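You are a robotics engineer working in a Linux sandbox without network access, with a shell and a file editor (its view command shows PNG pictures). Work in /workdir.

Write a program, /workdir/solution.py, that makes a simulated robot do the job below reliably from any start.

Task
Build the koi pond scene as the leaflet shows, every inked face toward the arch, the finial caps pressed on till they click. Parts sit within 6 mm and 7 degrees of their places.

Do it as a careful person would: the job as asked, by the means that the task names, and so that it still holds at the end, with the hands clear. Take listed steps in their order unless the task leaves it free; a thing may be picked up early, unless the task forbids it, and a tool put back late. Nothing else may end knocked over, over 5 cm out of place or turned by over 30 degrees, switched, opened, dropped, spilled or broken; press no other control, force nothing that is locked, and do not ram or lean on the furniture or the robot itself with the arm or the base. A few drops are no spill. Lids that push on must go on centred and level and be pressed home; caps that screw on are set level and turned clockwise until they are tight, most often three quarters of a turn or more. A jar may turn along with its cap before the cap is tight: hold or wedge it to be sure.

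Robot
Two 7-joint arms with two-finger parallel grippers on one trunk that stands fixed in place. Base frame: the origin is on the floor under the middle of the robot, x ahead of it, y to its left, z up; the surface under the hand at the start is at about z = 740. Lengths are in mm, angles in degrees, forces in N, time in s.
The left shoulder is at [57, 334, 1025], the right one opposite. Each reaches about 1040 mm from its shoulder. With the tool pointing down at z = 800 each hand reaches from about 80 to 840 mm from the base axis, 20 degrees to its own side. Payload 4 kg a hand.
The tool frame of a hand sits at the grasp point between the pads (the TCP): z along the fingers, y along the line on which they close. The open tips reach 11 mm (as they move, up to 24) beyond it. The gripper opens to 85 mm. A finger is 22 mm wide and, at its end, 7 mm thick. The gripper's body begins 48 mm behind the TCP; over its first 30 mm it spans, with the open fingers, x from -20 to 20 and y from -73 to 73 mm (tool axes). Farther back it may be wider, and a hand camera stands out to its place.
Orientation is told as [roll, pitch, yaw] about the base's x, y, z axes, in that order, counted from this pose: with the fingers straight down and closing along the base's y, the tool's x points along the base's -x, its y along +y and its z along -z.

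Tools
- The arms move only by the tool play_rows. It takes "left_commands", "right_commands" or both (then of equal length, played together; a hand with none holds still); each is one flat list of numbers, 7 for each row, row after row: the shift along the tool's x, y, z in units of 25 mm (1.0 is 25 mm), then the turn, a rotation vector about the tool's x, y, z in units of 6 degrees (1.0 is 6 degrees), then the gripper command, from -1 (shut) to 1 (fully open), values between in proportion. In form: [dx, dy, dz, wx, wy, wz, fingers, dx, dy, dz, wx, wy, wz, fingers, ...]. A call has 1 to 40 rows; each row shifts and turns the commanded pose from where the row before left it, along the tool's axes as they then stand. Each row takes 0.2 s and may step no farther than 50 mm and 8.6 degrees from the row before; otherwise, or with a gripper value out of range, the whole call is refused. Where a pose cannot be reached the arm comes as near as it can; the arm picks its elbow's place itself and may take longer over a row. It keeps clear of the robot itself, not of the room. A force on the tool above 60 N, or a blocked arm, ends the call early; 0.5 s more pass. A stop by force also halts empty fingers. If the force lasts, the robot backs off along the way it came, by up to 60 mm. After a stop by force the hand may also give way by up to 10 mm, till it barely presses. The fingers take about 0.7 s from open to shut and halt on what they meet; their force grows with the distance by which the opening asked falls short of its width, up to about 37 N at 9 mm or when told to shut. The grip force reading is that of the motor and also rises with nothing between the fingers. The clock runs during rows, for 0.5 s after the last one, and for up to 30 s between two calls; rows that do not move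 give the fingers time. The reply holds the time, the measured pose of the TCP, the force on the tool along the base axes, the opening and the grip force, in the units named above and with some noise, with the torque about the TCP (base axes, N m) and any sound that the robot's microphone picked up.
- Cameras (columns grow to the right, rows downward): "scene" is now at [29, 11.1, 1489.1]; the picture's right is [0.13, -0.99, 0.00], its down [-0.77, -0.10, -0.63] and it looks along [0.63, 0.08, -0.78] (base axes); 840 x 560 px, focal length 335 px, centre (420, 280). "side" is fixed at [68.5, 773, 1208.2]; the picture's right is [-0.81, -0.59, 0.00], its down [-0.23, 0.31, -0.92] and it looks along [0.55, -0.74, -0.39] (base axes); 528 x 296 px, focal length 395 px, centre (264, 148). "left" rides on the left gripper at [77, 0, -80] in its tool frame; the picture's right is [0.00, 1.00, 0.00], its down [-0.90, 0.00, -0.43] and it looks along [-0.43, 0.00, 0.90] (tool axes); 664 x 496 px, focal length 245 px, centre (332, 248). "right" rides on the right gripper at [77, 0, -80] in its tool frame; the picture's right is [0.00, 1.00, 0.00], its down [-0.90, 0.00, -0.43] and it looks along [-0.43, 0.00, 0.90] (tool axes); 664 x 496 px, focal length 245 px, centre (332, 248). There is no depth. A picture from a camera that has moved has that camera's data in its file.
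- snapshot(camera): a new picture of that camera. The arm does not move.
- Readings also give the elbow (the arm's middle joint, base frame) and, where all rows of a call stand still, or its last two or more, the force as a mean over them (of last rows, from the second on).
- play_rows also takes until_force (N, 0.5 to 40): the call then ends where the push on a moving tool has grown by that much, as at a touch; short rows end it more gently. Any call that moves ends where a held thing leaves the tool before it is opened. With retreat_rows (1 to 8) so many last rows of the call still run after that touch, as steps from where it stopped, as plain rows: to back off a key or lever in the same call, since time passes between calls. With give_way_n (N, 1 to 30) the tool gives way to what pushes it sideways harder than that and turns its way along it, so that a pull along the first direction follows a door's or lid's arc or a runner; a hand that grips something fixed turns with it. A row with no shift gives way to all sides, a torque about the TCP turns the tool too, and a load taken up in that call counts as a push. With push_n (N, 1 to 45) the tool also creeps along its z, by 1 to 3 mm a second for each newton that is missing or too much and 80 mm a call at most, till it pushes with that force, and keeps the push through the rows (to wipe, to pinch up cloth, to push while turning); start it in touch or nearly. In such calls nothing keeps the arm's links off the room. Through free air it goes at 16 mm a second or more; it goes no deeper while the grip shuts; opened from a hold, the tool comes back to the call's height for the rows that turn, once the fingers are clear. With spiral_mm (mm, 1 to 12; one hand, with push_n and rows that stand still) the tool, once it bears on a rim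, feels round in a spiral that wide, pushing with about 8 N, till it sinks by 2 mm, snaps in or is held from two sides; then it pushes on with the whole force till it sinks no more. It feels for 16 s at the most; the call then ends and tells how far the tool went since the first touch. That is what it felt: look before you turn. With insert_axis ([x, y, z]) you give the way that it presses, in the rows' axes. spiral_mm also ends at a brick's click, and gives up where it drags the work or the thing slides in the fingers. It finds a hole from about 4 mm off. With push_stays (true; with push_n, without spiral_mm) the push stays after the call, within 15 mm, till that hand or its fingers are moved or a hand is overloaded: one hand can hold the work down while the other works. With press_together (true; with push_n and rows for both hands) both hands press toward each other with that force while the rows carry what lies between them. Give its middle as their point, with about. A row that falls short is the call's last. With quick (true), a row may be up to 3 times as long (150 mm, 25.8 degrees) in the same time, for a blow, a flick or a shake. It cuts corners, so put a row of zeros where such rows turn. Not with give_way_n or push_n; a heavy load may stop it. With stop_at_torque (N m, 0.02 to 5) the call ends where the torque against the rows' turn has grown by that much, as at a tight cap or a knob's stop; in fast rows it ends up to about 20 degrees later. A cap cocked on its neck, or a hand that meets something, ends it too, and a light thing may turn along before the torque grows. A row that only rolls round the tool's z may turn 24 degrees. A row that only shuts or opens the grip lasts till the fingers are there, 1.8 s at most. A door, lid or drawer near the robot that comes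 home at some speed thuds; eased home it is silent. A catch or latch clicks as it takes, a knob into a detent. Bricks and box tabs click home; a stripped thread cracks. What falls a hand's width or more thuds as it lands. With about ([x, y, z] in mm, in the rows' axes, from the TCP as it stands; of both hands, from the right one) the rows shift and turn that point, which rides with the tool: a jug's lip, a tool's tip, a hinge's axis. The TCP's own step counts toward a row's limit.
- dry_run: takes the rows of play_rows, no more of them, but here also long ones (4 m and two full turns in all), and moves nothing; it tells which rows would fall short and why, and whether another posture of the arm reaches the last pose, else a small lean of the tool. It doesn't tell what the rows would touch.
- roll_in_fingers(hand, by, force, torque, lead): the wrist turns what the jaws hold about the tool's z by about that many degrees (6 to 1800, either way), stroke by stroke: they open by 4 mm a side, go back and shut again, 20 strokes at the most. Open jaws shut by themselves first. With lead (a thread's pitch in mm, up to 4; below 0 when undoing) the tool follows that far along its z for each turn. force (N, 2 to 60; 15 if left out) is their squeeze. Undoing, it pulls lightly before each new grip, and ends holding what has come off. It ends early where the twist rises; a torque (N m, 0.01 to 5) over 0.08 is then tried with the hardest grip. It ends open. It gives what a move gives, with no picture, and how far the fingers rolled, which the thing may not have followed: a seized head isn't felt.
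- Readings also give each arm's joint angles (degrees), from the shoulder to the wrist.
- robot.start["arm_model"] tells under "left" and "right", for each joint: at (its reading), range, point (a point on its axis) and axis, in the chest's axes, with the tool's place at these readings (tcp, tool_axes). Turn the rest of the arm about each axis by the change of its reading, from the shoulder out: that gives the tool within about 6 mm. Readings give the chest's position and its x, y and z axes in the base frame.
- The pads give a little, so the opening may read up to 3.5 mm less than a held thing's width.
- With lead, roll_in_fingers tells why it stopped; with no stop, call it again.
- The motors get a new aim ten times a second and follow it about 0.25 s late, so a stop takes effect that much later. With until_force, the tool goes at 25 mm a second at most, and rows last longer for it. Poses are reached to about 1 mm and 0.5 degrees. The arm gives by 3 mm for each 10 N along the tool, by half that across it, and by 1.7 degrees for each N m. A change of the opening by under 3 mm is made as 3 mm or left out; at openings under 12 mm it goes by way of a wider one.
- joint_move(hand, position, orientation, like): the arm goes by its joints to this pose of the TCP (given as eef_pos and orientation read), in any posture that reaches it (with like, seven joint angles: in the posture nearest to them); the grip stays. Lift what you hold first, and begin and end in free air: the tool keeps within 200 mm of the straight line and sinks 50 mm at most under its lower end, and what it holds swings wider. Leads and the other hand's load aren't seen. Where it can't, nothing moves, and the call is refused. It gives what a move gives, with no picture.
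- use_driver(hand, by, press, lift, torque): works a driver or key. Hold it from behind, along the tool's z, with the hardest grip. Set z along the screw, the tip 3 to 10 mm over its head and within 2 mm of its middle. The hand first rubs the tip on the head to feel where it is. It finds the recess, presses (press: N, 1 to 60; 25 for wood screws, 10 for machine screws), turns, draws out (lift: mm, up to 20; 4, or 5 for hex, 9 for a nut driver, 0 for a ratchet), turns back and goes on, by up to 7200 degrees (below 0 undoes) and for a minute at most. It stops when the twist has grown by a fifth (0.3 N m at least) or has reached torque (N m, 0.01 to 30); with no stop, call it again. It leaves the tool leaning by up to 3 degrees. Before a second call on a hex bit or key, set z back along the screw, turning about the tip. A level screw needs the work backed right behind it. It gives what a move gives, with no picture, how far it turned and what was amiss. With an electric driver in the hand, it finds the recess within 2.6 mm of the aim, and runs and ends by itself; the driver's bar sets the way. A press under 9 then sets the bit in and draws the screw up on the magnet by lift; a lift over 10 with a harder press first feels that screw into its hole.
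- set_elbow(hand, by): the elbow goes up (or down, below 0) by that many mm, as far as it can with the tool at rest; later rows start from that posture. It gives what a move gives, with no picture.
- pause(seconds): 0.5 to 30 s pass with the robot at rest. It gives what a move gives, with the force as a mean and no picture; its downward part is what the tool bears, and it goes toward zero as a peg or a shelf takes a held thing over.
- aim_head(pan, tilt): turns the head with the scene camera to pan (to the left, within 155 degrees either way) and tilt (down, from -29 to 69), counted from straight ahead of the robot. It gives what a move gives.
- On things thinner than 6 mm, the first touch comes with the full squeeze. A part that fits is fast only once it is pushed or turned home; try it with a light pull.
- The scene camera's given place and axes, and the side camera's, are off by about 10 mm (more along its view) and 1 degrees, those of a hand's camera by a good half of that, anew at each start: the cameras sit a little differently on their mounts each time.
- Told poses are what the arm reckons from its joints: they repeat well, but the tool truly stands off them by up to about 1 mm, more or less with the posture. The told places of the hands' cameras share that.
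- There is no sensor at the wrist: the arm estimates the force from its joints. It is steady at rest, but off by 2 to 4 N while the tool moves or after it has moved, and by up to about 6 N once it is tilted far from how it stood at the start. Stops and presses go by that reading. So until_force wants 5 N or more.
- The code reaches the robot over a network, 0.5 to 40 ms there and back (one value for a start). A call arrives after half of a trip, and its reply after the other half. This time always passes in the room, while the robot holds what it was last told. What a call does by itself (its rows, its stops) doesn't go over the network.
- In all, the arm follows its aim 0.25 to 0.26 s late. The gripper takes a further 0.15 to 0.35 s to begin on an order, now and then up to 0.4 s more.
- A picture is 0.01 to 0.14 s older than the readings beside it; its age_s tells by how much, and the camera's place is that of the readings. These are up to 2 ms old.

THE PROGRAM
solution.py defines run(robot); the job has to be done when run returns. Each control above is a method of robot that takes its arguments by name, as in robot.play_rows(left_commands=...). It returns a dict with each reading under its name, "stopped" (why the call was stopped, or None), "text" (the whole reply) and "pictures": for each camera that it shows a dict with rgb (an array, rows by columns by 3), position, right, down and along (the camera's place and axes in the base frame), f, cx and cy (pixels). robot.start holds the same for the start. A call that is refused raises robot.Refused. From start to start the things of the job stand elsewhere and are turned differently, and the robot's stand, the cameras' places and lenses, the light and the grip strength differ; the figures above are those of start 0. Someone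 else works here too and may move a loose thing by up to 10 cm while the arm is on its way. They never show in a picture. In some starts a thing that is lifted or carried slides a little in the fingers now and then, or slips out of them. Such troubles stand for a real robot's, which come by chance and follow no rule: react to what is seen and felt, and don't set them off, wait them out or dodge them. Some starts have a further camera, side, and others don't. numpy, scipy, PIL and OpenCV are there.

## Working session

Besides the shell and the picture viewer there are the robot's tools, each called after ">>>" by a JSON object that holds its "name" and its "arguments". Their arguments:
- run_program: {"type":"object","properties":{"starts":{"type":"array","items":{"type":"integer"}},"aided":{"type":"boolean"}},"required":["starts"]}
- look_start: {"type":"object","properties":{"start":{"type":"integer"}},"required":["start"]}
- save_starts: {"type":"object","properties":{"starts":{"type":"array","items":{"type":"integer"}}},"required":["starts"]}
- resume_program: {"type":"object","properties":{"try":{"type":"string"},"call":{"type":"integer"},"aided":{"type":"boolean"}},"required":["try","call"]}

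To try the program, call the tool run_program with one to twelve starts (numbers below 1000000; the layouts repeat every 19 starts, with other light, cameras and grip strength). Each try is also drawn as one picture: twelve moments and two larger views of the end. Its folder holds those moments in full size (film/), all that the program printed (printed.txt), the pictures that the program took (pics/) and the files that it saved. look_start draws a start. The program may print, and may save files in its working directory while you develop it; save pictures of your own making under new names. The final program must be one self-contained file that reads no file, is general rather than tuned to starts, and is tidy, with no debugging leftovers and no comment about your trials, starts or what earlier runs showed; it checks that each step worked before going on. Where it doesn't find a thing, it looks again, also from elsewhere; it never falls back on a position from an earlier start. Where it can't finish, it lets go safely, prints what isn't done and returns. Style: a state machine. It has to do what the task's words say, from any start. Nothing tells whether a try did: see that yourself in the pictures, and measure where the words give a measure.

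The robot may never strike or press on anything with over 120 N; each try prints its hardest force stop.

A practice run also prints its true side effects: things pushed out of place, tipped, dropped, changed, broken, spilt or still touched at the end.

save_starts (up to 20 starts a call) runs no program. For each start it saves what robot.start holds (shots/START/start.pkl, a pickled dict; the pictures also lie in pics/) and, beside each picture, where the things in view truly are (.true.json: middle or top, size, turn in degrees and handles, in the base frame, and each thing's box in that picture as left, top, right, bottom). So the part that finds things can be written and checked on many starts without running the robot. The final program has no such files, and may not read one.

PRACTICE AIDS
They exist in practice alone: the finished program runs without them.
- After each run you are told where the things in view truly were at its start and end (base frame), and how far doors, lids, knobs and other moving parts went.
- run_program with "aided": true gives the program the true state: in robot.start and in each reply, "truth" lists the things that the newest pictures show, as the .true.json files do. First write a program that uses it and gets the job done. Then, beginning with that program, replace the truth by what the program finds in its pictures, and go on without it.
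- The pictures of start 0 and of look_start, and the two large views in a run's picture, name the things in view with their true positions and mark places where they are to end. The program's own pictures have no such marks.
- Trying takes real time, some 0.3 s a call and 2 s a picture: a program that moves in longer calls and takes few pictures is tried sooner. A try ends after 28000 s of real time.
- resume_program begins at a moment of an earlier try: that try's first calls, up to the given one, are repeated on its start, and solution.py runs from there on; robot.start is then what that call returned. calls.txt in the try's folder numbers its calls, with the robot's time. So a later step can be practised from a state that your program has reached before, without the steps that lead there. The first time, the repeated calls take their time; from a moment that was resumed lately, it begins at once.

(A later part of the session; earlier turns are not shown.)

```bash
cd /workdir; cat src/g_job.py
```

```text
# ---------------------------------------------------------------- the job

HOVER = 14.0                                  # how high a part waits over its hole
SLOT_TRIES = [(0, 0), (1.4, 0), (-1.4, 0), (0, 1.4), (0, -1.4), (2.8, 0), (-2.8, 0)]
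PEG_TRIES = [(0, 0), (-3, 0), (3, 0), (0, 3), (0, -3), (-6, 0), (-3, 3), (-3, -3), (3, 3), (3, -3), (-9, 0), (6, 0)]
MOST_FAILURES = 14                            # with one part
MOST_STEPS = 50                               # at one go


class Job:
    """The state machine: each state is a method that returns the next state."""

    def __init__(self, robot):
        self.rig = Rig(robot)
        self.scene = Scene(self.rig)
        self.pilot = Pilot(self.scene)
        self.scout = Scout(self.scene, self.pilot)
        self.tracker = self.rig.tracker
        self.part = self.arm = self.hold = self.offset = self.about = None
        self.steps = self.misses = self.clicks = 0

    def run(self):
        state = self.find_base
        while state:
            try:
                self.steps += 1
                if self.steps > MOST_STEPS:
                    raise Trouble(f'the {self.part.name} takes too many steps')
                state = state()
            except Exception as trouble:
                state = self.recover(trouble)

    @property
    def planner(self):
        return Planner(self.scene, self.part)

    @property
    def ready(self):
        """The missing parts that can be set in now and have not been given up."""
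        missing = [part for part in self.scene.parts if not part.seated]
        return [part for part in missing if part.failures < MOST_FAILURES and not any(0 < other.stage < part.stage for other in missing)]

    @property
    def seat(self):
        return self.scene.base @ self.part.seat @ spin(z=self.about)

    @property
    def height(self):
        """How far the held part is above its seat."""
        return (inv(self.seat) @ self.scene.pose(self.part))[2, 3]

    def over_seat(self, height, offset=(0, 0)):
        """The tool's pose with the part's lower end that high over its hole."""
        return self.seat @ shift(*offset, self.part.depth + height) @ self.scene.grasp

    def stooped(self, T):
        """A pose of the tool, turned so that the part leans as it is to be carried."""
        return frame(T[:3, 3], turn((0, -self.part.stoop, 0)) @ T[:3, :3])

    def shun(self, arm, T, text):
        """The trouble to raise when something goes wrong at a pose, which later plans then avoid."""
        self.part.shunned.append((arm, T))
        return Trouble(text)

    # ---- getting to know the table

    def find_base(self):
        for arm in self.rig.arms:
            arm.grip(OPEN)
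            home = self.pilot.lay_by(arm)
            arm.swing(home, arm.posture(home, EASY)[0])
        for arm, x, y in [(self.rig.right, 560, 0), (self.rig.left, 520, 150), (self.rig.right, 450, -200), (self.rig.left, 650, 250)]:
            view = self.pilot.watch(arm, (x, y, 760), (430, 65, 0))
            rough = view and find_base(view, 765)
            if rough is not None:
                self.tracker.place_base(rough)
                self.tracker.update(arm, view)
                if self.tracker.agrees:
                    return self.survey
            self.tracker.placed = False
            self.pilot.park(arm)
        raise Trouble('the base is not to be seen')

    def survey(self):
        """Each hand calibrates itself on the base and finds the parts on its side."""
        for arm in self.rig.right, self.rig.left:
            for spot in (280, 62, 0), (290, 45, -50 * arm.side), (250, 35, 20 * arm.side), (230, 30, -15 * arm.side):
                if self.pilot.watch(arm, self.scene.base[:3, 3], spot) and self.tracker.lost:
                    self.scout.follow_base()
            self.scout.scan_rack(arm.side)
            if arm is self.rig.right:
                self.scout.scan_ground(Scout.GROUND_VIEWS[:2])
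                self.scout.find_leaflet()
            for y, lean in (40, 50), (0, 15):
                if self.pilot.reach(arm, [self.scene.base @ pinch(y * arm.side, 110, lean, arm.side)], OPEN):
                    arm.look()
            self.pilot.park(arm)
        return self.choose

    def reorient(self):
        """Makes sure that the base is where it is thought to be."""
        self.scout.follow_base()
        return self.resume

    # ---- finding and taking a part

    def choose(self):
        """The next part of the leaflet; one that keeps failing waits for the others of its stage, unless it lies in their way."""
        def rank(part):
            return part.stage, 2 * part.failures >= MOST_FAILURES and not self.scene.on_base(part)
        self.part, self.steps, self.misses = min(self.ready, key=rank, default=None), 0, 0
        return self.locate if self.part else self.finish

    def locate(self):
        """Takes a close look at where the part should be."""
        part = self.part
        if part.seen is not None:
            part.near = put(part.seen, part.model.middle)
            if not part.strayed and not len(part.rests):
                if self.scout.find_in_rack(part):
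                    return self.plan
                if self.scout.follow_base():
                    return self.locate
                part.lose(part.near)
        part.seen = None if part.near is None else self.scout.find_loose(part, part.near)
        return self.search if part.seen is None else self.plan

    def search(self):
        """Looks for the part from more and more places."""
        part = self.part
        if len(part.rests):
            self.scout.scan_ground(Scout.GROUND_VIEWS)
        elif not part.strayed:
            self.scout.scan_rack(part.side)
        if part.seen is not None and self.steps < 10:
            return self.locate
        part.lose(put(self.scene.base, (0, 250 * (part.side or -1), 0)) if part.near is None else part.near)
        part.haunts = part.haunts or self.scout.haunts(part.near)
        for point in part.haunts[:4]:
            part.seen = self.scout.find_loose(part, point)
            if part.seen is not None:
                part.haunts = []
                return self.plan
        part.haunts, part.failures = part.haunts[4:], part.failures + 2
        raise Trouble(f'the {part.name} is not to be seen')

    def plan(self):
        """Chooses the hand and the hold that leave the most room."""
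        part = self.part
        if not isinstance(part, Cap) and any(max(apart(twin, self.scene.base @ part.seat)) < 3 for twin in part.twins(part.seen)):
            return self.tick_off
        choice = self.planner.taking(part.seen)
        if choice is None or part.strayed and part.failures % 5 == 4 and isinstance(part.model, Flat):
            return self.make_way
        self.arm, self.hold, part.seen, self.offset = choice
        return self.pick

    def make_way(self):
        """Turns to the beam, which is then laid aside, if it lies close to a part that is hard to take."""
        part = self.part
        part.failures += 1
        cloud = cKDTree(put(part.seen, part.model.cloud))
        for other, pose in self.scene.known(but=part):
            if isinstance(other, Beam) and not other.seated and other.failures < 4 and cloud.query(put(pose, other.model.cloud))[0].min() < 28:
                self.part, self.steps, self.misses = other, 0, 0
                return self.locate
        return self.drag

    def drag(self):
        """Draws a part that is hard to take into the open, with the tips of the shut fingers."""
        part, choice = self.part, self.planner.dragging() if self.part.strayed else None
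        if choice is None:
            raise Trouble(f'there is no way to hold the {part.name}')
        arm, T, move = choice
        self.pilot.make_room(arm, T, move @ T)
        if not self.pilot.travel(arm, [shift(z=15) @ T], 0, then=[T, move @ T]):
            raise self.shun(arm, T, f'the {part.name} is out of reach')
        arm.grip(0)
        arm.steer(shift(z=-8) @ T, step=3, until_force=5)
        arm.steer(move @ arm.pose, step=4, push_n=5)
        arm.steer(frame((*arm.pose[:2, 3], T[2, 3] + 30), T[:3, :3]), step=8)
        part.lose(put(move @ part.seen, part.model.middle))
        return self.locate if part.failures < MOST_FAILURES else self.choose

    def pick(self):
        part, arm, hold = self.part, self.arm, self.hold
        opening = min(hold.breadth + part.spare, OPEN)
        in_view = hold.width > Cutout.width + 1 and (part.strayed or len(part.rests))

        def before(distance):
            return backed(part.seen @ hold.entry @ shift(y=self.offset), hold, distance)
        if arm.wound:
            self.pilot.unwind(arm, before(0))
        self.pilot.make_room(arm, before(0), before(60))
        if not self.pilot.travel(arm, [before(60 if in_view else 22 if hold.kind == 'usual' else 40)], opening, then=[before(0)]):
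            raise self.shun(arm, before(0), f'the {part.name} is out of reach')
        if abs(arm.opening - opening) > 2:
            arm.grip(opening)
        if in_view:
            if not self.scout.find_again(arm.look(), part, 6) and self.misses < 2:
                self.misses += 1
                return self.locate
            arm.go(before(22), step=12)
        if hold.kind == 'edges':              # down to what it lies on, then up by most of what the tips sink in closing
            sink = tip_at(hold.width) - tip_at(opening)
            arm.steer(before(-6 - sink), step=3, until_force=6)
            arm.steer(arm.pose @ shift(z=-max(sink - 2, 0)))
        else:
            arm.steer(before(0), step=5, until_force=12)
        depth = (inv(before(0)) @ arm.pose)[2, 3]
        if apart(before(0), arm.pose)[0] > (9 if hold.kind == 'edges' else 4) and depth < 0:
            trouble = self.shun(arm, before(0), f'the fingers met something at the {part.name}')
            arm.steer(before(30), step=8)
            part.lose(part.near)
            raise trouble
        arm.grip(0)
        leeway = 5 if hold.kind in ('edges', 'aside') else 0
        if not max(hold.width - 4 - leeway, 1) < arm.opening < hold.breadth + 2.5 + leeway:
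            arm.grip(opening)
            arm.steer(before(30), step=8)
            raise Trouble(f'the fingers missed the {part.name}')
        self.scene.take(part, arm, hold.pose @ shift(z=depth * (hold.kind == 'edges')))
        part.shown, self.misses, rise = part.model, 0, TAB + 8
        if hold.slant:
            self.scene.width = hold.width
            rise += (put(part.seen, part.model.cloud) - put(self.scene.pose(part), part.model.cloud))[:, 2].max()
        came = arm.go(shift(z=rise) @ arm.pose, step=4 if part.strayed else 6)
        self.scene.check_hold()
        if not came:
            raise Trouble(f'the {part.name} did not come up')
        if part.stoop and not part.strayed:
            arm.go(self.stooped(arm.pose), angle=2)
        return self.consider

    # ---- taking it in another way

    def consider(self):
        """Goes on to the seat if the part can be set in as it is held."""
        if self.part not in self.ready:
            return self.set_down
        planner = self.planner
        self.about = planner.best(planner.seatings(self.arm, self.hold._replace(pose=self.scene.grasp)))
        return self.regrip if self.about is None else self.carry

    def regrip(self):
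        return self.set_down if isinstance(self.part, Cap) else self.present

    def present(self):
        """Holds the part out to the other hand, which measures how it sits."""
        part, taker = self.part, self.rig.other(self.arm)
        self.pilot.park(taker)
        choice = self.planner.meeting()
        if choice is None:
            raise Trouble(f'the hands cannot meet at the {part.name}')
        if not self.pilot.travel(self.arm, [choice[2] @ self.scene.grasp]):
            raise self.shun(self.arm, choice[2] @ self.scene.grasp, f'the {part.name} cannot be held out')
        pose, grasp = self.scene.pose(part), self.scene.grasp
        x, y, _ = (pose @ choice[1])[:3, 1]
        azimuth = np.degrees(np.arctan2(y, x) if x + y * self.arm.side > 0 else np.arctan2(-y, -x))
        spots = (230, 20, azimuth + 25 * self.arm.side), (230, 40, azimuth - 25 * self.arm.side)
        views = [view for view in (self.pilot.watch(taker, put(pose, part.model.middle), spot, part) for spot in spots) if view]
        if len(views) < 2:
            raise Trouble(f'the free hand cannot see the {part.name}')
        self.scout.gauge_afresh(views)
        return self.present if apart(grasp, self.scene.grasp)[1] > 25 else self.hand_over

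    def hand_over(self):
        part, giver, taker, planner = self.part, self.arm, self.rig.other(self.arm), self.planner
        choice = planner.best(planner.meetings(lambda T: [(0, self.scene.pose(part))]))
        if choice is None:
            raise Trouble(f'the free hand cannot take the {part.name}')
        hold, T, pose = choice
        opening = hold.width + 20
        if not self.pilot.travel(taker, [pose @ T @ shift(z=-60)], opening, then=[pose @ T]):
            raise self.shun(taker, pose @ T, f'the free hand cannot get to the {part.name}')
        taker.grip(opening)
        self.scene.check_hold()
        if taker.go(pose @ T, step=5, until_force=8):
            taker.grip(0)
        if not max(hold.width - 4, 1) < taker.opening < hold.width + 2.5:
            taker.grip(opening)
            taker.steer(pose @ T @ shift(z=-60), step=10)
            raise self.shun(taker, pose @ T, f'the free hand missed the {part.name}')
        giver.grip(min(self.scene.width + 12, OPEN))
        self.scene.take(part, taker, hold.pose)
        self.arm, self.hold = taker, hold
        giver.go(giver.pose @ shift(z=-70), step=10)
        self.pilot.park(giver)
        return self.consider

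    def set_down(self):
        """Lays the part down in a free place."""
        self.pilot.park(self.rig.other(self.arm))
        part, arm, pose = self.part, self.arm, self.planner.resting()
        if pose is None:
            raise Trouble(f'there is no place for the {part.name}')
        T = pose @ self.scene.grasp
        if not self.pilot.travel(arm, [shift(z=25) @ T], then=[T]):
            raise self.shun(arm, T, f'there is no way to a place for the {part.name}')
        arm.steer(shift(z=-20) @ T, step=3, until_force=6)
        self.scene.check_hold()
        self.let_go()
        part.seen, part.strayed = pose, not isinstance(part, Cap)
        return self.locate if part in self.ready else self.choose

    def let_go(self):
        self.arm.grip(min(self.scene.width + 9.5, OPEN))
        self.scene.held = self.scene.holder = None
        self.arm.go(shift(z=25) @ self.arm.pose, step=8)

    # ---- setting it in

    def carry(self):
        if not self.part.spots:
            self.pilot.park(self.rig.other(self.arm))
        self.pilot.make_room(self.arm, self.over_seat(12), self.over_seat(80), between(self.arm.pose, self.over_seat(80), 0.7))
        if not self.pilot.travel(self.arm, [self.stooped(self.over_seat(HOVER))], then=[self.over_seat(-self.part.depth)]):
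            raise self.shun(self.arm, self.over_seat(0), f'there is no way to the seat of the {self.part.name}')
        return self.feel if isinstance(self.part, Cap) else self.align

    def align(self):
        """The free hand measures how the part hangs over its seat."""
        part, observer, grasp = self.part, self.rig.other(self.arm), self.scene.grasp
        self.tracker.loosen(0.4, 0.15)
        own = self.arm.look()
        point = put(self.seat, (0, 0, np.clip(part.model.high[2] / 3, 10, 25)))
        for spots in part.spots, np.add(part.spots, (15, 5, -30 * observer.side)):
            views = [view for view in (self.pilot.watch(observer, point, spot, part) for spot in spots) if view]
            self.scene.check_hold()
            if views and self.tracker.lost:
                return self.reorient
            if views and self.scout.gauge(views + [own] * isinstance(part, Beam), 0.35):
                return self.consider if max(apart(grasp, self.scene.grasp)) > 7 else self.insert
        if not views:
            self.pilot.unwind(self.arm, self.over_seat(0))
        raise Trouble(f'the free hand does not see the {part.name} over its seat')

    def lower(self, offset, start, end):
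        """Comes down over the seat till the part touches something or is at the end height; gives its height."""
        arm, depth = self.arm, self.part.depth
        arm.steer(self.over_seat(start + 2, offset), step=4, angle=2)
        for _ in range(4):
            miss = put(self.seat, (*offset, 0)) - put(self.scene.pose(self.part), (0, 0, min(self.part.model.low[2], 0)))
            if norm(miss[:2]) < 0.55:
                break
            arm.steer(shift(*0.75 * miss[:2], (depth + start - self.height) / 2) @ arm.pose)
        arm.steer(shift(z=end - self.height) @ arm.pose, step=2, until_force=6)
        self.scene.check_hold()
        return self.height

    def lift(self):
        self.arm.steer(shift(z=self.part.depth + HOVER - self.height) @ self.arm.pose, step=4)
        self.scene.check_hold()

    def insert(self):
        part = self.part
        if self.lower(SLOT_TRIES[self.misses % len(SLOT_TRIES)], 3, 0.8) < part.depth - 5:
            if not isinstance(part, Post):
                self.scout.gauge([self.rig.other(self.arm).look()], 0.25)
            ends = put(inv(self.seat) @ self.scene.pose(part), mesh(0, (part.model.low[1], part.model.high[1]), 0))
            if ends[:, 2].max() < part.depth - 5:
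                return self.release
        self.misses += 1
        self.lift()
        if self.misses % 9 == 0:
            raise Trouble(f'the {part.name} does not go in')
        return self.reorient if self.misses % 9 == 3 else self.align

    def feel(self):
        """Finds the peg by touch: a cap sinks much deeper where it slips over it."""
        self.arm.look()
        self.clicks, heights = self.rig.clicks, []
        for offset in PEG_TRIES:
            heights.append(self.lower(offset, 10, -1))
            best = int(np.argmin(heights))
            if heights[best] < max(*heights, self.part.depth + 1.5) - 3.5:
                if best < len(heights) - 1:
                    self.lift()
                    self.lower(PEG_TRIES[best], 10, -1)
                return self.press
            self.lift()
        raise Trouble(f'the {self.part.name} does not find its peg')

    def press(self):
        """Presses a cap on till it clicks."""
        if self.rig.clicks == self.clicks:
            self.arm.steer(shift(z=-25) @ self.arm.pose, step=1.5, until_force=25)
            self.arm.steer(self.arm.pose)
        self.scene.check_hold()
        return self.release

    def release(self):
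        self.let_go()
        self.part.seated = True
        return self.press_home if isinstance(self.part, Cap) and self.rig.clicks == self.clicks else self.check

    def press_home(self):
        """Presses from above, with the fingertips on the shoulder of a cap that has not clicked."""
        part, arm = self.part, self.arm
        poses = [self.scene.base @ part.seat @ shift(z=40) @ spin(z=yaw) @ DOWN @ shift(z=-TIP) for yaw in (0, 90 * arm.side)]
        if self.pilot.travel(arm, poses, 10):
            arm.grip(10)
            for force in 25, 38:
                if self.rig.clicks == self.clicks:
                    arm.steer(self.scene.base @ part.seat @ shift(z=5) @ frame(R=arm.pose[:3, :3]) @ shift(z=-TIP), step=1.5, until_force=force)
                    arm.steer(shift(z=15) @ arm.pose, step=5)
        if self.rig.clicks == self.clicks:
            part.lose(put(self.seat, part.model.middle))
            raise Trouble(f'the {part.name} does not click')
        return self.check

    def check(self):
        """Makes sure that the part stands in its seat."""
        part, observer = self.part, self.rig.other(self.arm) if self.part.spots else self.arm
        self.tracker.filled.add(part.hole)
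        point = put(self.seat, part.model.middle)
        pose = self.scout.find_seated(observer.look(), part)
        for spot in (240, 40, 25 * observer.side), (240, 25, -20 * observer.side):
            if pose is None:
                view = self.pilot.watch(observer, point, spot, part)
                pose = view and self.scout.find_seated(view, part)
        if pose is None:
            part.strayed = True
            pose = self.scout.find_loose(part, point)
        if pose is None:
            print(f'The {part.name} went in by the feel of it, but is not to be seen.')
        elif not isinstance(part, Cap) and apart(pose, self.seat)[0] > 4.5 or apart(pose, self.seat)[0] > 15:
            self.tracker.filled.discard(part.hole)
            part.lose(put(pose, part.model.middle))
            raise Trouble(f'the {part.name} is not in its seat')
        return self.tick_off

    def tick_off(self):
        self.part.seated = True
        self.tracker.filled.add(self.part.hole)
        return self.choose

    # ---- trouble and the end

    def recover(self, trouble):
        """Tries again, with another grip if need be; in the end the part is laid aside."""
        print(f'Trouble: {trouble}.')
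        part, self.steps = self.part, 0
        if part is None:
            print('The scene is not built.')
            return None
        part.failures += 1
        self.scene.setbacks += 1 + isinstance(part, Cap)
        if part.failures < MOST_FAILURES and (self.scene.jolted or part.failures % 3 == 0):
            return self.reorient
        return self.resume

    def resume(self):
        if self.scene.held is None:
            return self.choose
        if self.part.failures > MOST_FAILURES + 2 or isinstance(self.part, Cap) and self.scene.setbacks > 8:
            return self.give_up
        return self.consider if self.scene.setbacks < 2 or self.part not in self.ready else self.regrip

    def give_up(self):
        """Lowers the part onto whatever lies below it."""
        self.arm.steer(shift(z=-300) @ self.arm.pose, step=5, until_force=6)
        self.part.lose(put(self.scene.pose(self.part), self.part.model.middle))
        self.let_go()
        return self.choose

    def finish(self):
        self.part = None
        for arm in self.rig.arms:
            self.pilot.park(arm)
        missing = [part.name for part in self.scene.parts if not part.seated]
        print('Not done: ' + ', '.join(missing) if missing else 'The scene is built.')


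def run(robot):
    Job(robot).run()
```

```bash
cd /workdir; cat src/e_scene.py
```

```text
# ---------------------------------------------------------------- the scene

class Scene:
    """What is known of the things on the table."""

    def __init__(self, rig):
        self.rig, self.parts = rig, kit()
        self.racks = {}                       # for each side, the rack's box in the base's frame
        self.leaflet = shift(130, -200, MAT[0, 2]) @ spin(y=29), 70   # its right foot in the base's frame, and how far off that may be
        self.held = self.holder = None
        self.grasp = self.width = None        # the tool's pose in the held part's frame, and the opening
        self.setbacks = 0                     # with this grasp
        self.jolted = False                   # whether a hand has run into something since the base was last made sure of
        rig.tracker.hidden = self.sight()

    @property
    def base(self):
        return self.rig.tracker.base

    @property
    def top(self):
        return self.base[2, 3]

    def ground(self, X):
        """The height of the mat or of the table under each point."""
        if not self.rig.tracker.placed:
            return -np.inf
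        X = put(inv(self.base), X)[..., :2]
        return self.top + np.where(((X > MAT[0, :2]) & (X < MAT[1, :2])).all(-1), MAT[1, 2], MAT[0, 2])

    @property
    def boards(self):
        """The boxes of the base and the racks, in the base's frame."""
        return np.array([np.array([(-0.5, -0.5, -1), (0.5, 0.5, 0)]) * BASE_SIZE, *self.racks.values()])

    def pose(self, part):
        if part is self.held:
            return self.holder.pose @ inv(self.grasp)
        return self.base @ part.seat if part.seated else part.seen

    def on_base(self, part):
        """Whether a loose part is thought to lie on the base."""
        return part.near is not None and not part.haunts and (np.abs(put(inv(self.base), part.near)) < BASE_SIZE / 2)[:2].all()

    def take(self, part, arm, grasp):
        self.held, self.holder, self.grasp, self.width, self.setbacks = part, arm, grasp, arm.opening, 0

    def check_hold(self):
        """Raises a trouble if the held part is gone, or if it hangs lower and has to be lifted clear."""
        part, arm = self.held, self.holder
        if part and arm.opening < max(0.3 * self.width, 1):
            part.lose(put(self.pose(part), part.model.middle))
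            self.held = self.holder = None
            raise Trouble(f'the {part.name} slipped out')
        if part and (arm.opening < self.width - 3 or 'left the tool' in str(self.rig.state['stopped'])):
            sunk = shift(z=part.model.size / 3)
            self.take(part, arm, inv(self.pose(part)) @ sunk @ arm.pose)
            self.setbacks = 1
            arm.steer(sunk @ arm.pose, step=6)
            self.check_hold()
            raise Trouble(f'the {part.name} has slid in the fingers')

    def forget(self, old):
        """The base has been moved from an old pose, and the waiting parts may have been too."""
        foot, more = self.leaflet
        self.leaflet = inv(self.base) @ old @ foot, more
        for part in self.parts:
            if not part.strayed:
                part.seen = part.near = None

    def known(self, but=None):
        return [(part, self.pose(part)) for part in self.parts if part is not but and self.pose(part) is not None]

    def sight(self, of=None, floor=-np.inf):
        """A test for the points that lie below a floor or are hidden in a picture by anything but one part."""
        def hidden(view, X):
            result = (X[:, 2] < floor - 0.5) | behind_hands(view, X)
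            if of:
                result |= boxes_hide(self.boards + [[1.5], [-1.5]], put(inv(self.base), view.eye), put(inv(self.base), X))
            for part, pose in self.known(but=of):
                result |= part.model.hides(put(inv(pose), view.eye), put(inv(pose), X))
            return result
        return hidden

    def taken(self, view, part):
        """The pixels of the other known parts that are coloured like this one; of the boards, only the lines."""
        mask = np.zeros(view.rgb.shape[:2], np.uint8)
        for other, pose in self.known(but=part):
            if likeness(np.array(other.model.ink), part.model.ink) > 0.2:
                X = other.shown.outline(view, pose, self.sight(other))[0] if isinstance(other.shown, Flat) else other.shown.cloud
                for pixel in view.project(put(pose, X)):
                    cv2.circle(mask, np.int32(pixel.clip(-99, 9999)), 4, 1, -1)
        return mask > 0

    def note_slot(self, part):
        """Notes where a part stands in its rack, which is taken to reach a little beyond the tabs in it."""
        part.tab = put(inv(self.base) @ part.seen, part.model.cloud[part.model.cloud[:, 2] < -1] * (0, 1, 0))
        tabs = np.vstack([other.tab for other in self.parts if other.side == part.side])[:, :2]
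        rim = (20, 20 if part.side > 0 else 14)
        self.racks[part.side] = np.array([[*tabs.min(0) - rim, -BASE_SIZE[2]], [*tabs.max(0) + rim, -RACK]])

    def supports(self, but):
        """Points on the base, the racks and the parts."""
        parts = [put(pose, part.model.cloud) for part, pose in self.known(but) if part is not self.held]
        return np.vstack([*(put(self.base, box_cloud(box, 6.0)) for box in self.boards), *parts])

    def obstacles(self, but=None):
        """Points on everything but the ground, the hands and the held part."""
        if not self.rig.tracker.placed:
            return np.zeros((1, 3))
        foot, more = self.leaflet
        leaflet = put(foot, mesh(-4, span(-more, 420 + more, 9), span(0, 310, 9)))
        rim = trace(np.c_[mesh(*MAT.T[:2])[[0, 1, 3, 2, 0]], np.full(5, MAT[1, 2] - 2)], 5)[0]
        return np.vstack([put(self.base, np.vstack([leaflet, rim, box_cloud(CLUTTER, 18.0)])), self.supports(but)])

    def settled(self, part, pose):
        """The likest pose in which a lying board is borne by what is under it; any other part stays as it is."""
        if not isinstance(part.model, Flat) or abs(pose[2, 0]) < 0.7:
            return pose
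        X = put(pose, np.vstack([part.model.cloud, trace(part.model.polygon, 1.0)[0]]))
        centre, up = X[:len(part.model.cloud)].mean(0), pose[:3, 0] * np.sign(pose[2, 0])
        under, floor = put(inv(self.base), X)[:, :2], self.ground(X)
        for low, high in self.boards:
            floor[((under > low[:2]) & (under < high[:2])).all(1)] = self.top + high[2]
        planes = ConvexHull(np.vstack([np.c_[X[:, :2], floor] - centre, (0, 0, -500)])).equations
        planes = planes[planes[:, 2] > 0.2]
        heights = -planes[:, 3] / planes[:, 2]
        normal, offset = np.split(max(planes[heights < heights.min() + 1.5], key=lambda plane: plane[:3] @ up), [3])
        return frame(centre + (Flat.HALF - offset) * normal, Rotation.align_vectors([normal], [up])[0].as_matrix()) @ frame(-centre) @ pose

    def admits(self, part, pose):
        """Whether a part can be at this pose: not within a board, and not in the air unless it is held."""
        X = put(pose, part.model.cloud)
        borne = part is self.held or (X[:, 2] - self.ground(X)).min() < 12 or cKDTree(self.supports(part)).query(X)[0].min() < 10
        return borne and box_gap(self.boards, put(inv(self.base), X[part.model.cloud[:, 2] > 2]), 0) > -5


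class Clearance:
    """Tells how far a hand with these openings stays from the things about it.

    If its arm is named, its load and the other hand count too.
    """
    AMPLE = 30.0

    def __init__(self, scene, openings, arm=None, but=None):
        self.points, self.ground, self.load = scene.obstacles(but), scene.ground, None
        self.boxes = np.vstack([hand_boxes(opening) for opening in np.atleast_1d(openings)])
        self.corners = np.vstack([mesh(*box.T) for box in self.boxes])
        if arm:
            other = scene.rig.other(arm)
            theirs = [put(other.pose, hand_cloud(other.opening, 15.0, 8))]
            if scene.holder is other:
                theirs += [theirs[0] - (0, 0, 30), put(scene.pose(scene.held), scene.held.model.cloud)]
            self.points = np.vstack([self.points, *theirs])
        if arm and scene.holder is arm:
            cloud = scene.held.model.cloud
            self.load, self.tree = put(inv(scene.grasp), cloud[::len(cloud) // 400 + 1]), cKDTree(self.points)
            built = [put(pose, part.model.cloud)[:, :2] for part, pose in scene.known() if part.seated]
            self.built, self.berth = cKDTree(np.vstack([(0, 0), *built])), scene.held.berth

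    def __call__(self, T):
        corners = put(T, self.corners)
        gap = (corners[:, 2] - self.ground(corners)).min() + 2.5
        if gap > -5:
            gap = min(gap, box_gap(self.boxes, put(inv(T), self.points), self.AMPLE))
        if self.load is not None:
            load = put(T, self.load)
            gap = min(gap, (load[:, 2] - self.ground(load)).min(), self.tree.query(load, distance_upper_bound=self.AMPLE)[0].min())
        return gap

    def risk(self, path):
        """What speaks against carrying the load along a path: it is over what has been built, where it would be hard to fetch."""
        if self.load is None:
            return 0
        middles = [put(T, self.load.mean(0))[:2] for A, B in zip(path, path[1:]) for T in list(along([A, B]))[1:-1]]
        return 0.2 * np.sum(self.built.query(middles)[0] < self.berth) if middles else 0


def along(path):
    """Closely spaced poses on straight lines through a path's poses."""
    for A, B in zip(path, path[1:]):
        distance, angle = apart(A, B)
        for t in np.linspace(0, 1, int(distance / 9 + angle / 4) + 2):
            yield between(A, B, t)


class Pilot:
    """Leads the hands round the things of the scene."""
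    MARGIN = 14.0
    VARIANTS = sorted(((norm(v / (45, 10, 17)), v) for v in mesh((-30, 0, 30, 60, 100), (-16, -8, 0, 8, 16, 25, 35), span(-60, 60, 15))),
                      key=lambda variant: variant[0])     # of a camera's distance, elevation and azimuth, with their costs

    def __init__(self, scene):
        self.scene = scene

    def routes(self, arm, start, goal, gap):
        """Ways that go up, across and down again, the best first; they cross slantwise, or along y in a lane. Loads stay low."""
        tight, found = [max(0, self.MARGIN - gap(T)) for T in (start, goal)], {}
        (x, y), (far_x, far_y), loaded = start[:2, 3], goal[:2, 3], self.scene.holder is arm
        lanes = [None] + [x, far_x] * int(min(abs(far_x - x), abs(far_y - y)) > 10)
        if loaded and abs(far_y - y) > 100:
            lanes += [x - 37, x - 50, far_x - 22, self.scene.base[0, 3] - 140 + far_x - put(goal, gap.load)[:, 0].mean()]
        low, high = sorted((start[2, 3], goal[2, 3]))
        for level, lane in itertools.product(sorted([*low + np.array([0, 15, 30, 50, 75, 105, 140, 180, 230]), high + 8]), lanes):
            cost = 0.03 * (level - low) + (0.09 if loaded else 0.02) * max(level - high, 0)
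            across = [shift(z=max(0, level - T[2, 3])) @ T for T in (start, goal)]
            legs = [(across, 0, 10)]
            if lane is not None:
                lengths = np.cumsum(np.abs([lane - x, far_y - y, far_x - lane]))
                across[1:1] = between(*across, lengths[0] / lengths[2]), between(*across, lengths[1] / lengths[2])
                across[1][:2, 3], across[2][:2, 3] = (lane, y), (lane, far_y)
                legs = [(across[1:3], 0, 10), (across[:2], tight[0] * loaded, 10), (across[2:], tight[1] * loaded, 10)]
                cost += 1 + (abs(lane - x) + abs(lane - far_x) - abs(far_x - x)) / 50
            limit = min([found.get(lane, [np.inf])[0]] + [total + 10 for total, _ in found.values()])
            cost += gap.risk(across) if cost < limit else 0
            cost += self.crowding(arm, gap, legs + [([start, across[0]], tight[0], 0), ([goal, across[-1]], tight[1], 0)], limit - cost)
            if cost < limit:
                path = [start, *across, goal]
                found[lane] = cost, [B for A, B in zip(path, path[1:]) if max(apart(A, B)) > 0.5]
        return [path for _, path in sorted(found.values(), key=lambda route: route[0])]

    def crowding(self, arm, gap, legs, limit):
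        """What speaks against a way for passing close to things; endless if that is over a limit or the way is blocked.

        Each leg has the closeness that is excused because of a tight end, and how far the arm may sag on it.
        """
        least, slack = self.MARGIN, min(0, arm.slack(legs[-2][0][0])) - 2
        for path, excuse, sag in legs:
            for T in along(path):
                room = min(gap(T), gap(shift(z=-sag) @ T) + 3) if sag else gap(T)
                least = min(least, room + excuse * (room > 2.5 or not sag))
                if least < 2.5 or (self.MARGIN - least) ** 2 / 6 >= limit or arm.slack(T) < slack:
                    return np.inf
        return (self.MARGIN - least) ** 2 / 6

    @staticmethod
    def way_out(T, gap):
        """The nearest pose, beside this one or back along the fingers, from which the hand can rise."""
        least = min(gap(T) - 2, 5)
        asides = (frame(distance * way) @ T for distance in (0, 25, 50, 90) for way in (-T[:3, 2], *turn(mesh(0, 0, span(0, 315, 45)))[:, 0]))
        return next((aside for aside in asides if all(gap(P) > least for P in along([T, aside, shift(z=180) @ aside]))), T)

    def route(self, arm, goal, opening, then=()):
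        """The best way to a pose that the arm can follow from its present posture, with some further poses; or None."""
        gap = Clearance(self.scene, opening, arm)
        if gap(goal) < -3:
            return None
        paths = self.routes(arm, arm.pose, goal, gap)
        if not paths:
            start, end = self.way_out(arm.pose, gap), self.way_out(goal, gap)
            paths = [[start, *path, goal] for path in self.routes(arm, start, end, gap)]
        return next((path for path in paths[:3] if arm.can_go([*path, goal, *then])), None)

    def reach(self, arm, goals, opening, then=()):
        """Goes to the first of some poses to which there is a way; False if there is none.

        A pose on the way to which the hand runs into something is struck off the list.
        """
        for _ in range(3):
            goal, path = next(((T, path) for T in goals for path in [self.route(arm, T, opening, then)] if path is not None), (None, None))
            if path is None:
                break
            if self.scene.holder is not arm and opening < arm.width:
                arm.width = opening
            for T in path:
                start = arm.pose
                arrived = arm.go(T, step=np.clip(apart(start, T)[0] / 4, 8, 30 if self.scene.holder is arm else 45))
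                self.scene.check_hold()
                if not arrived:
                    break
            else:
                arm.raise_elbow()
                return True
            if arm.rig.state['stopped'] or norm(arm.read('wrist_force')) > 10:
                goals[:], self.scene.jolted = [T for T in goals if T is not goal], True
< truncated lines 276-299 >
... return False
        roll = (np.clip(wanted, -140, 140) - arm.read('joint angles')[6]) * np.sign(arm.joints()[1][6] @ arm.pose[:3, 2])
        done = all(arm.go(arm.pose @ spin(z=roll / 2)) for _ in range(2))
        self.scene.check_hold()
        return done

    def unwind(self, arm, goal):
        """Takes up, in free air, a posture from which a pose is easy to reach."""
        if not self.withdraw(arm):
            return False
        like, ease = arm.best_posture(goal)
        starts = [(T, *arm.posture(T, like)) for T in (self.lay_by(arm, spin(z=yaw * arm.side) @ goal) for yaw in (0, 25, 50, 75))]
        starts.sort(key=lambda option: 0.1 * norm((option[1] - like)[4:]) - min(option[2], 25))
        done = any(min(ease, margin) > 2 and arm.swing(shift(z=rise) @ start, q) for rise in (0, 80, 150) for start, q, margin in starts)
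        self.scene.check_hold()
        return done

    def park(self, arm):
        """Takes a free hand out of the way; False if it is there already or cannot go."""
        home = self.lay_by(arm)
        if self.scene.holder is arm or apart(arm.pose, home)[0] < 40:
            return False
        return self.reach(arm, [home], arm.opening) or self.unwind(arm, home)

    def make_room(self, arm, *poses):
        """Parks the other hand if it is in the way of a hand at these poses."""
        other = self.scene.rig.other(arm)
        theirs, mine = cKDTree(put(other.pose, hand_cloud(other.opening, 20.0))), hand_cloud(30, 20.0)
        if min(theirs.query(put(T, mine))[0].min() for T in poses) < 35:
            self.park(other)

    def travel(self, arm, goals, opening=None, then=()):
        """Like reach, but if need be the other hand makes way and the arm changes its posture."""
        opening = arm.opening if opening is None else opening
        if goals:
            self.unroll(arm, goals[0], 200, 150)
        steps = (lambda: True, lambda: self.park(self.scene.rig.other(arm)),
                 lambda: self.unroll(arm, goals[0]), lambda: self.unwind(arm, goals[0]))
        return any(goals and step() and self.reach(arm, goals, opening, then) for step in steps)

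    def viewpoints(self, arm, point, spot, subject):
        """Free tool poses from which the camera faces a point and little of the subject is hidden, the best first."""
        gap, yaw = Clearance(self.scene, np.arange(OPEN, min(arm.opening, OPEN) - 12, -25).clip(0), arm), turn_of(self.scene.base)[2]
        other, hidden, found = self.scene.rig.other(arm), self.scene.sight(subject), []
        X = np.array([point]) if subject is None else put(self.scene.pose(subject), subject.shown.cloud[::7])
        for cost, variant in self.VARIANTS:
            T = looking(point, *(spot + variant + (0, 0, yaw)))
            if arm.slack(T) > 8 and gap(T) > 12:
                eye = SimpleNamespace(eye=put(T, CAMERA[:3, 3]), hands=[(inv(other.pose), hand_boxes(other.opening))])
                found.append((cost + 5 * hidden(eye, X).mean() * (subject is not None) - min(arm.slack(T), 40) / 60, T))
            if len(found) > 11:
                break
        return [T for _, T in sorted(found, key=lambda option: option[0])]

    def watch(self, arm, point, spot, subject=None):
        """A picture of a point from about the given distance, elevation and azimuth; or None."""
        poses = self.viewpoints(arm, point, spot, subject)
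        if not any(max(apart(arm.pose, T)) < 6 for T in poses[:2]) and not self.travel(arm, poses[:5]):
            return None
        if arm.width < OPEN - 3:
            arm.grip(OPEN)
        return arm.look()


def backed(T, hold, distance):
    """The tool's pose that far before it gets to a hold: from above for the usual holds, else along the fingers."""
    way = unit((0, 0, 1) - T[2, 1] * T[:3, 1]) if hold.kind == 'usual' else -T[:3, 2]
    return frame(distance * way) @ T


class Planner:
    """Chooses the hands and the holds for one part.

    An option is its worth, what is to be done, and the arms with the poses that they would have to take.
    """

    def __init__(self, scene, part):
        self.scene, self.part = scene, part
        self.room = functools.cache(lambda opening: Clearance(scene, opening, but=part))
        self.chance = np.random.default_rng(part.failures)
        self.eases = {}

    def ease(self, arm, T):
        """From 0 downward, how well an arm can take a pose; it is worse on the other arm's side, and like one that has failed."""
        key = arm.name, T.tobytes()
        if key not in self.eases:
            q, margin = arm.best_posture(T)
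            failed = sum(np.exp(-norm(np.array(apart(T, pose)) / 40) ** 2) for other, pose in self.part.shunned if other is arm)
            cost = 0.02 * norm((q - EASY)[4:6]) + (min(T[1, 3] * arm.side, 0) / 130) ** 2 + 5 * failed
            self.eases[key] = min(margin, 30) / 10 - 3 - cost if margin > 2 else -np.inf
        return self.eases[key]

    def best(self, options):
        """What the best option says to do, or None; after failures, others get their turn."""
        doubt, most, best = min(0.3 * self.part.failures, 2), -np.inf, None
        for worth, choice, stands in sorted(((worth + self.chance.normal(0, doubt), *rest) for worth, *rest in options), key=lambda option: -option[0]):
            if worth < most or len(self.eases) > 400:
                break
            for arm, T in stands:
                worth += self.ease(arm, T) if worth > most else 0
            if worth > most:
                most, best = worth, choice
        return best

    def seatings(self, arm, hold):
        """The options for the turn at the seat with a hold."""
        part, options = self.part, []
        for about in part.turns if hold.kind in ('usual', 'faces') else ():
            place = self.scene.base @ part.seat @ spin(z=about) @ shift(z=5) @ hold.pose
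            slack = min(arm.slack(place), arm.slack(shift(z=part.depth + 15) @ place))
            if slack > 0 and place[2, 2] < 0.05 and place[1, 2] * arm.side < 0.2:
                room = self.room(part.width + 9)(place)
                if room > (-2 if hold.kind == 'usual' else 2):
                    options.append((min(room, 7) + min(slack, 30) / 6 - abs(about + 75 * arm.side) / 50, about, [(arm, place)]))
        return options

    def pickings(self, pose, arm, hold):
        """The options for taking the part with a hold: its pose, and how far off centre the fingers come."""
        part, options = self.part, []
        room = self.room(min(round(hold.breadth + part.spare), OPEN))
        aside = min(part.spare, OPEN - hold.breadth) / 2 - 2
        twins = [twin for twin in part.twins(pose) if twin[2] @ hold.entry[:, 2] < -0.3]
        for twin, offset in itertools.product(twins, (0, aside, -aside) if part.strayed or len(part.rests) else (0,)):
            T = twin @ hold.entry @ shift(y=offset)
            slack = min(arm.slack(T), arm.slack(backed(T, hold, 35)))
            gap = room(T) if slack > 0 else -1
            if gap > 0.5 and (hold.kind == 'usual' or room(backed(T, hold, 20)) > 0.5):
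                worth = min(gap, 6) + min(slack, 30) / 6 - hold.cost - 1.5 * (offset != 0) - 3 * (1 + T[2, 2]) * (hold.kind != 'usual')
                options.append((worth, (twin, offset), [(arm, T)]))
        return options

    def takings(self, pose, usual):
        """The options for taking the part; unless only the usual ones are asked for, it may need another grip later."""
        options = []
        for arm in self.scene.rig.arms:
            for hold in self.part.usual_holds(arm) + ([] if usual else self.part.other_holds):
                pickings = self.pickings(pose, arm, hold)
                seatings = self.seatings(arm, hold) + [(0, None, [])] * (not usual) if pickings else []
                options += [(first + second, (arm, hold, *how), there + here) for first, how, here in pickings for second, _, there in seatings]
        return options

    def taking(self, pose):
        """The arm, the hold, the part's pose and the fingers' offset with which to take the part; or None."""
        untroubled = not (self.part.strayed or self.part.shunned)
        return untroubled and self.best(self.takings(pose, True)) or self.best(self.takings(pose, False))

    def touches(self, cloud):
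        """Poses of the shut fingers from above on these points, the most central first, with how far off the centre they are."""
        offsets = norm(cloud - cloud.mean(0), axis=1)
        for i, (yaw, lean) in itertools.product(np.argsort(offsets)[::len(cloud) // 16], mesh(span(-90, 90, 45), (0, 20, -20))):
            T = frame(cloud[i]) @ spin(z=yaw) @ DOWN @ spin(y=lean)
            X = put(inv(T), cloud)
            depth = X[(np.abs(X[:, :2]) < (11, 7.5)).all(1), 2].min() - TIP
            if self.room(0)(T @ shift(z=depth)) > 2 and box_gap(hand_boxes(0), X - (0, 0, depth), 1) > -0.5:
                yield offsets[i] + abs(lean), T @ shift(z=depth)

    def dragging(self):
        """An arm, its pose on the part and a shift that drags the part to where there is more room; or None."""
        scene, part, options = self.scene, self.part, []
        cloud, points = put(part.seen, part.model.cloud), scene.obstacles(part)
        walls, touches = cKDTree(points[points[:, 2] > cloud[:, 2].min() + 3]), list(self.touches(cloud))
        steps = scene.boards + [(0, 0, -50), (0, 0, 50 if cloud[:, 2].max() < scene.top - 5 else -50)]
        slanted = [hold for hold in part.other_holds if hold.slant]
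        holds = [hold for hold in part.other_holds if hold.kind == 'edges'][::2] + slanted[::len(slanted) // 300 * 2 + 1]
        for way, distance in mesh(span(0, 315, 45), (30, 55, 80, 120)):
            moves = [shift(*t * distance * turn((0, 0, way))[:, 0]) for t in span(0, 1, 0.1)]
            free = [min(walls.query(put(move, cloud))[0].min(), box_gap(steps, put(inv(scene.base) @ move, cloud), 30)) for move in moves]
            if min(free) < min(free[0], 4) - 0.7 or put(inv(scene.base) @ moves[-1], cloud)[:, 0].min() < MAT[0, 0]:
                continue
            clear = list(itertools.islice(((offset, T) for offset, T in touches if all(self.room(0)(move @ T) > 2 for move in moves[2::2])), 8))
            rest = scene.settled(part, moves[-1] @ part.seen)
            gain = max([-10] + [worth for arm in scene.rig.arms if clear for hold in holds for worth, _, _ in self.pickings(rest, arm, hold)])
            for arm in scene.rig.arms:
                options += [(gain + min(free[-1], 30) / 10 - distance / 30 - offset / 15, (arm, T, moves[-1]), [(arm, T), (arm, moves[-1] @ T)])
                            for offset, T in clear if arm.slack(T) > 10]
        return self.best(options)

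    def passings(self):
        """The options for the free hand's hold on the part in the other; each with its pose in the part's frame."""
        scene, part, options = self.scene, self.part, []
        taker, theirs = scene.rig.other(scene.holder), put(scene.grasp, hand_cloud(min(scene.width + 12, OPEN), 9.0))
        for twin, hold in itertools.product(part.twins(np.eye(4)), part.usual_holds(taker) + part.other_holds):
            T = twin @ hold.pose
            if hold.kind in ('usual', 'faces') and not hold.slant and -0.87 < T[:3, 2] @ scene.grasp[:3, 2] < 0.6:
                gap = box_gap(hand_boxes(hold.width + 22), put(inv(T), theirs), 22)
                if gap > 6:
                    options += [(gap / 3 - hold.cost + worth, (hold, T), stands) for worth, _, stands in self.seatings(taker, hold) + [(0, None, [])]]
        return sorted(options, key=lambda option: -option[0])

    def meetings(self, poses):
        """The options for handing the part over; `poses(T)` tells where it may be for the free hand's pose T in its frame."""
        scene, giver, options = self.scene, self.scene.holder, []
        taker, free = scene.rig.other(giver), self.room(self.part.width + 22)
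        for worth, (hold, T), stands in self.passings():
            for cost, pose in poses(T):
                mine, theirs = pose @ scene.grasp, pose @ T
                if min(giver.slack(mine), taker.slack(theirs), taker.slack(theirs @ shift(z=-60))) > 10 and min(free(mine), free(theirs)) > 15:
                    options.append((worth - cost, (hold, T, pose), stands + [(giver, mine), (taker, theirs)]))
            if len(options) > 150:
                break
        return options

    def meeting(self):
        """The free hand's hold, its pose in the part's frame, and a pose for the part in the air between the arms."""
        scene, side = self.scene, self.scene.holder.side

        def poses(T):
            given = [scene.grasp[:3, 2], T[:3, 2]]
            angle = np.degrees(np.arccos(given[0] @ given[1]))
            lean = np.clip(angle - 10, 45, 90)
            R = Rotation.align_vectors([turn((-side * a, 0, 0))[:, 2] * -1 for a in (lean, lean - angle)], given)[0].as_matrix()
            for height, yaw in mesh((150, 210, 270), (0, 30)):
                spot = (np.clip(scene.base[0, 3] - 60, 450, 560), scene.base[1, 3] / 2, scene.top + height)
                yield height / 100, frame(spot, turn((0, 0, side * yaw)) @ R) @ frame(-self.part.model.middle)
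        return self.best(self.meetings(poses))

    def resting(self):
        """A free place for the held part, if possible one from which it can be taken in the usual way."""
        scene, part, arm, options = self.scene, self.part, self.scene.holder, []
        R = next((R for R in (*part.rests[:1], *part.rests[-1:]) if (R @ scene.grasp[:3, 2])[2] < -0.7), scene.pose(part)[:3, :3])
        lowest = np.vstack([part.model.cloud, put(scene.grasp, hand_cloud(scene.width, 20.0))])
        points, room = scene.obstacles(part), self.room(min(round(scene.width + part.spare), OPEN))
        others = {z: cKDTree(points[points[:, 2] > scene.top + z + 1]) for z in (MAT[1, 2], -RACK)}
        way = Clearance(scene, scene.width, arm)
        usual = [(taker, hold, self.seatings(taker, hold)) for taker in scene.rig.arms for hold in part.usual_holds(taker)]
        for (x, y, z), yaw in itertools.product(part.lay_bys, span(0, 330, 30)):
            pose = frame(put(scene.base, (x, y, 0)), turn((0, 0, yaw)) @ R) @ frame(-part.model.middle)
            pose[2, 3] += scene.top + z - put(pose, lowest)[:, 2].min()
            T, free = pose @ scene.grasp, others[z].query(put(pose, part.model.cloud))[0].min()
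            if arm.slack(T) > 10 and free > 5 and room(T) > -1:
                worth = (min(free, 45) + way(shift(z=50) @ T)) / 3
                options.append((worth, pose, [(arm, T)]))
                options += [(worth + 10 + first + second, pose, there + here + [(arm, T)]) for taker, hold, seatings in usual if seatings
                            for first, _, here in self.pickings(pose, taker, hold)[:1] for second, _, there in seatings]
        return self.best(options)
```

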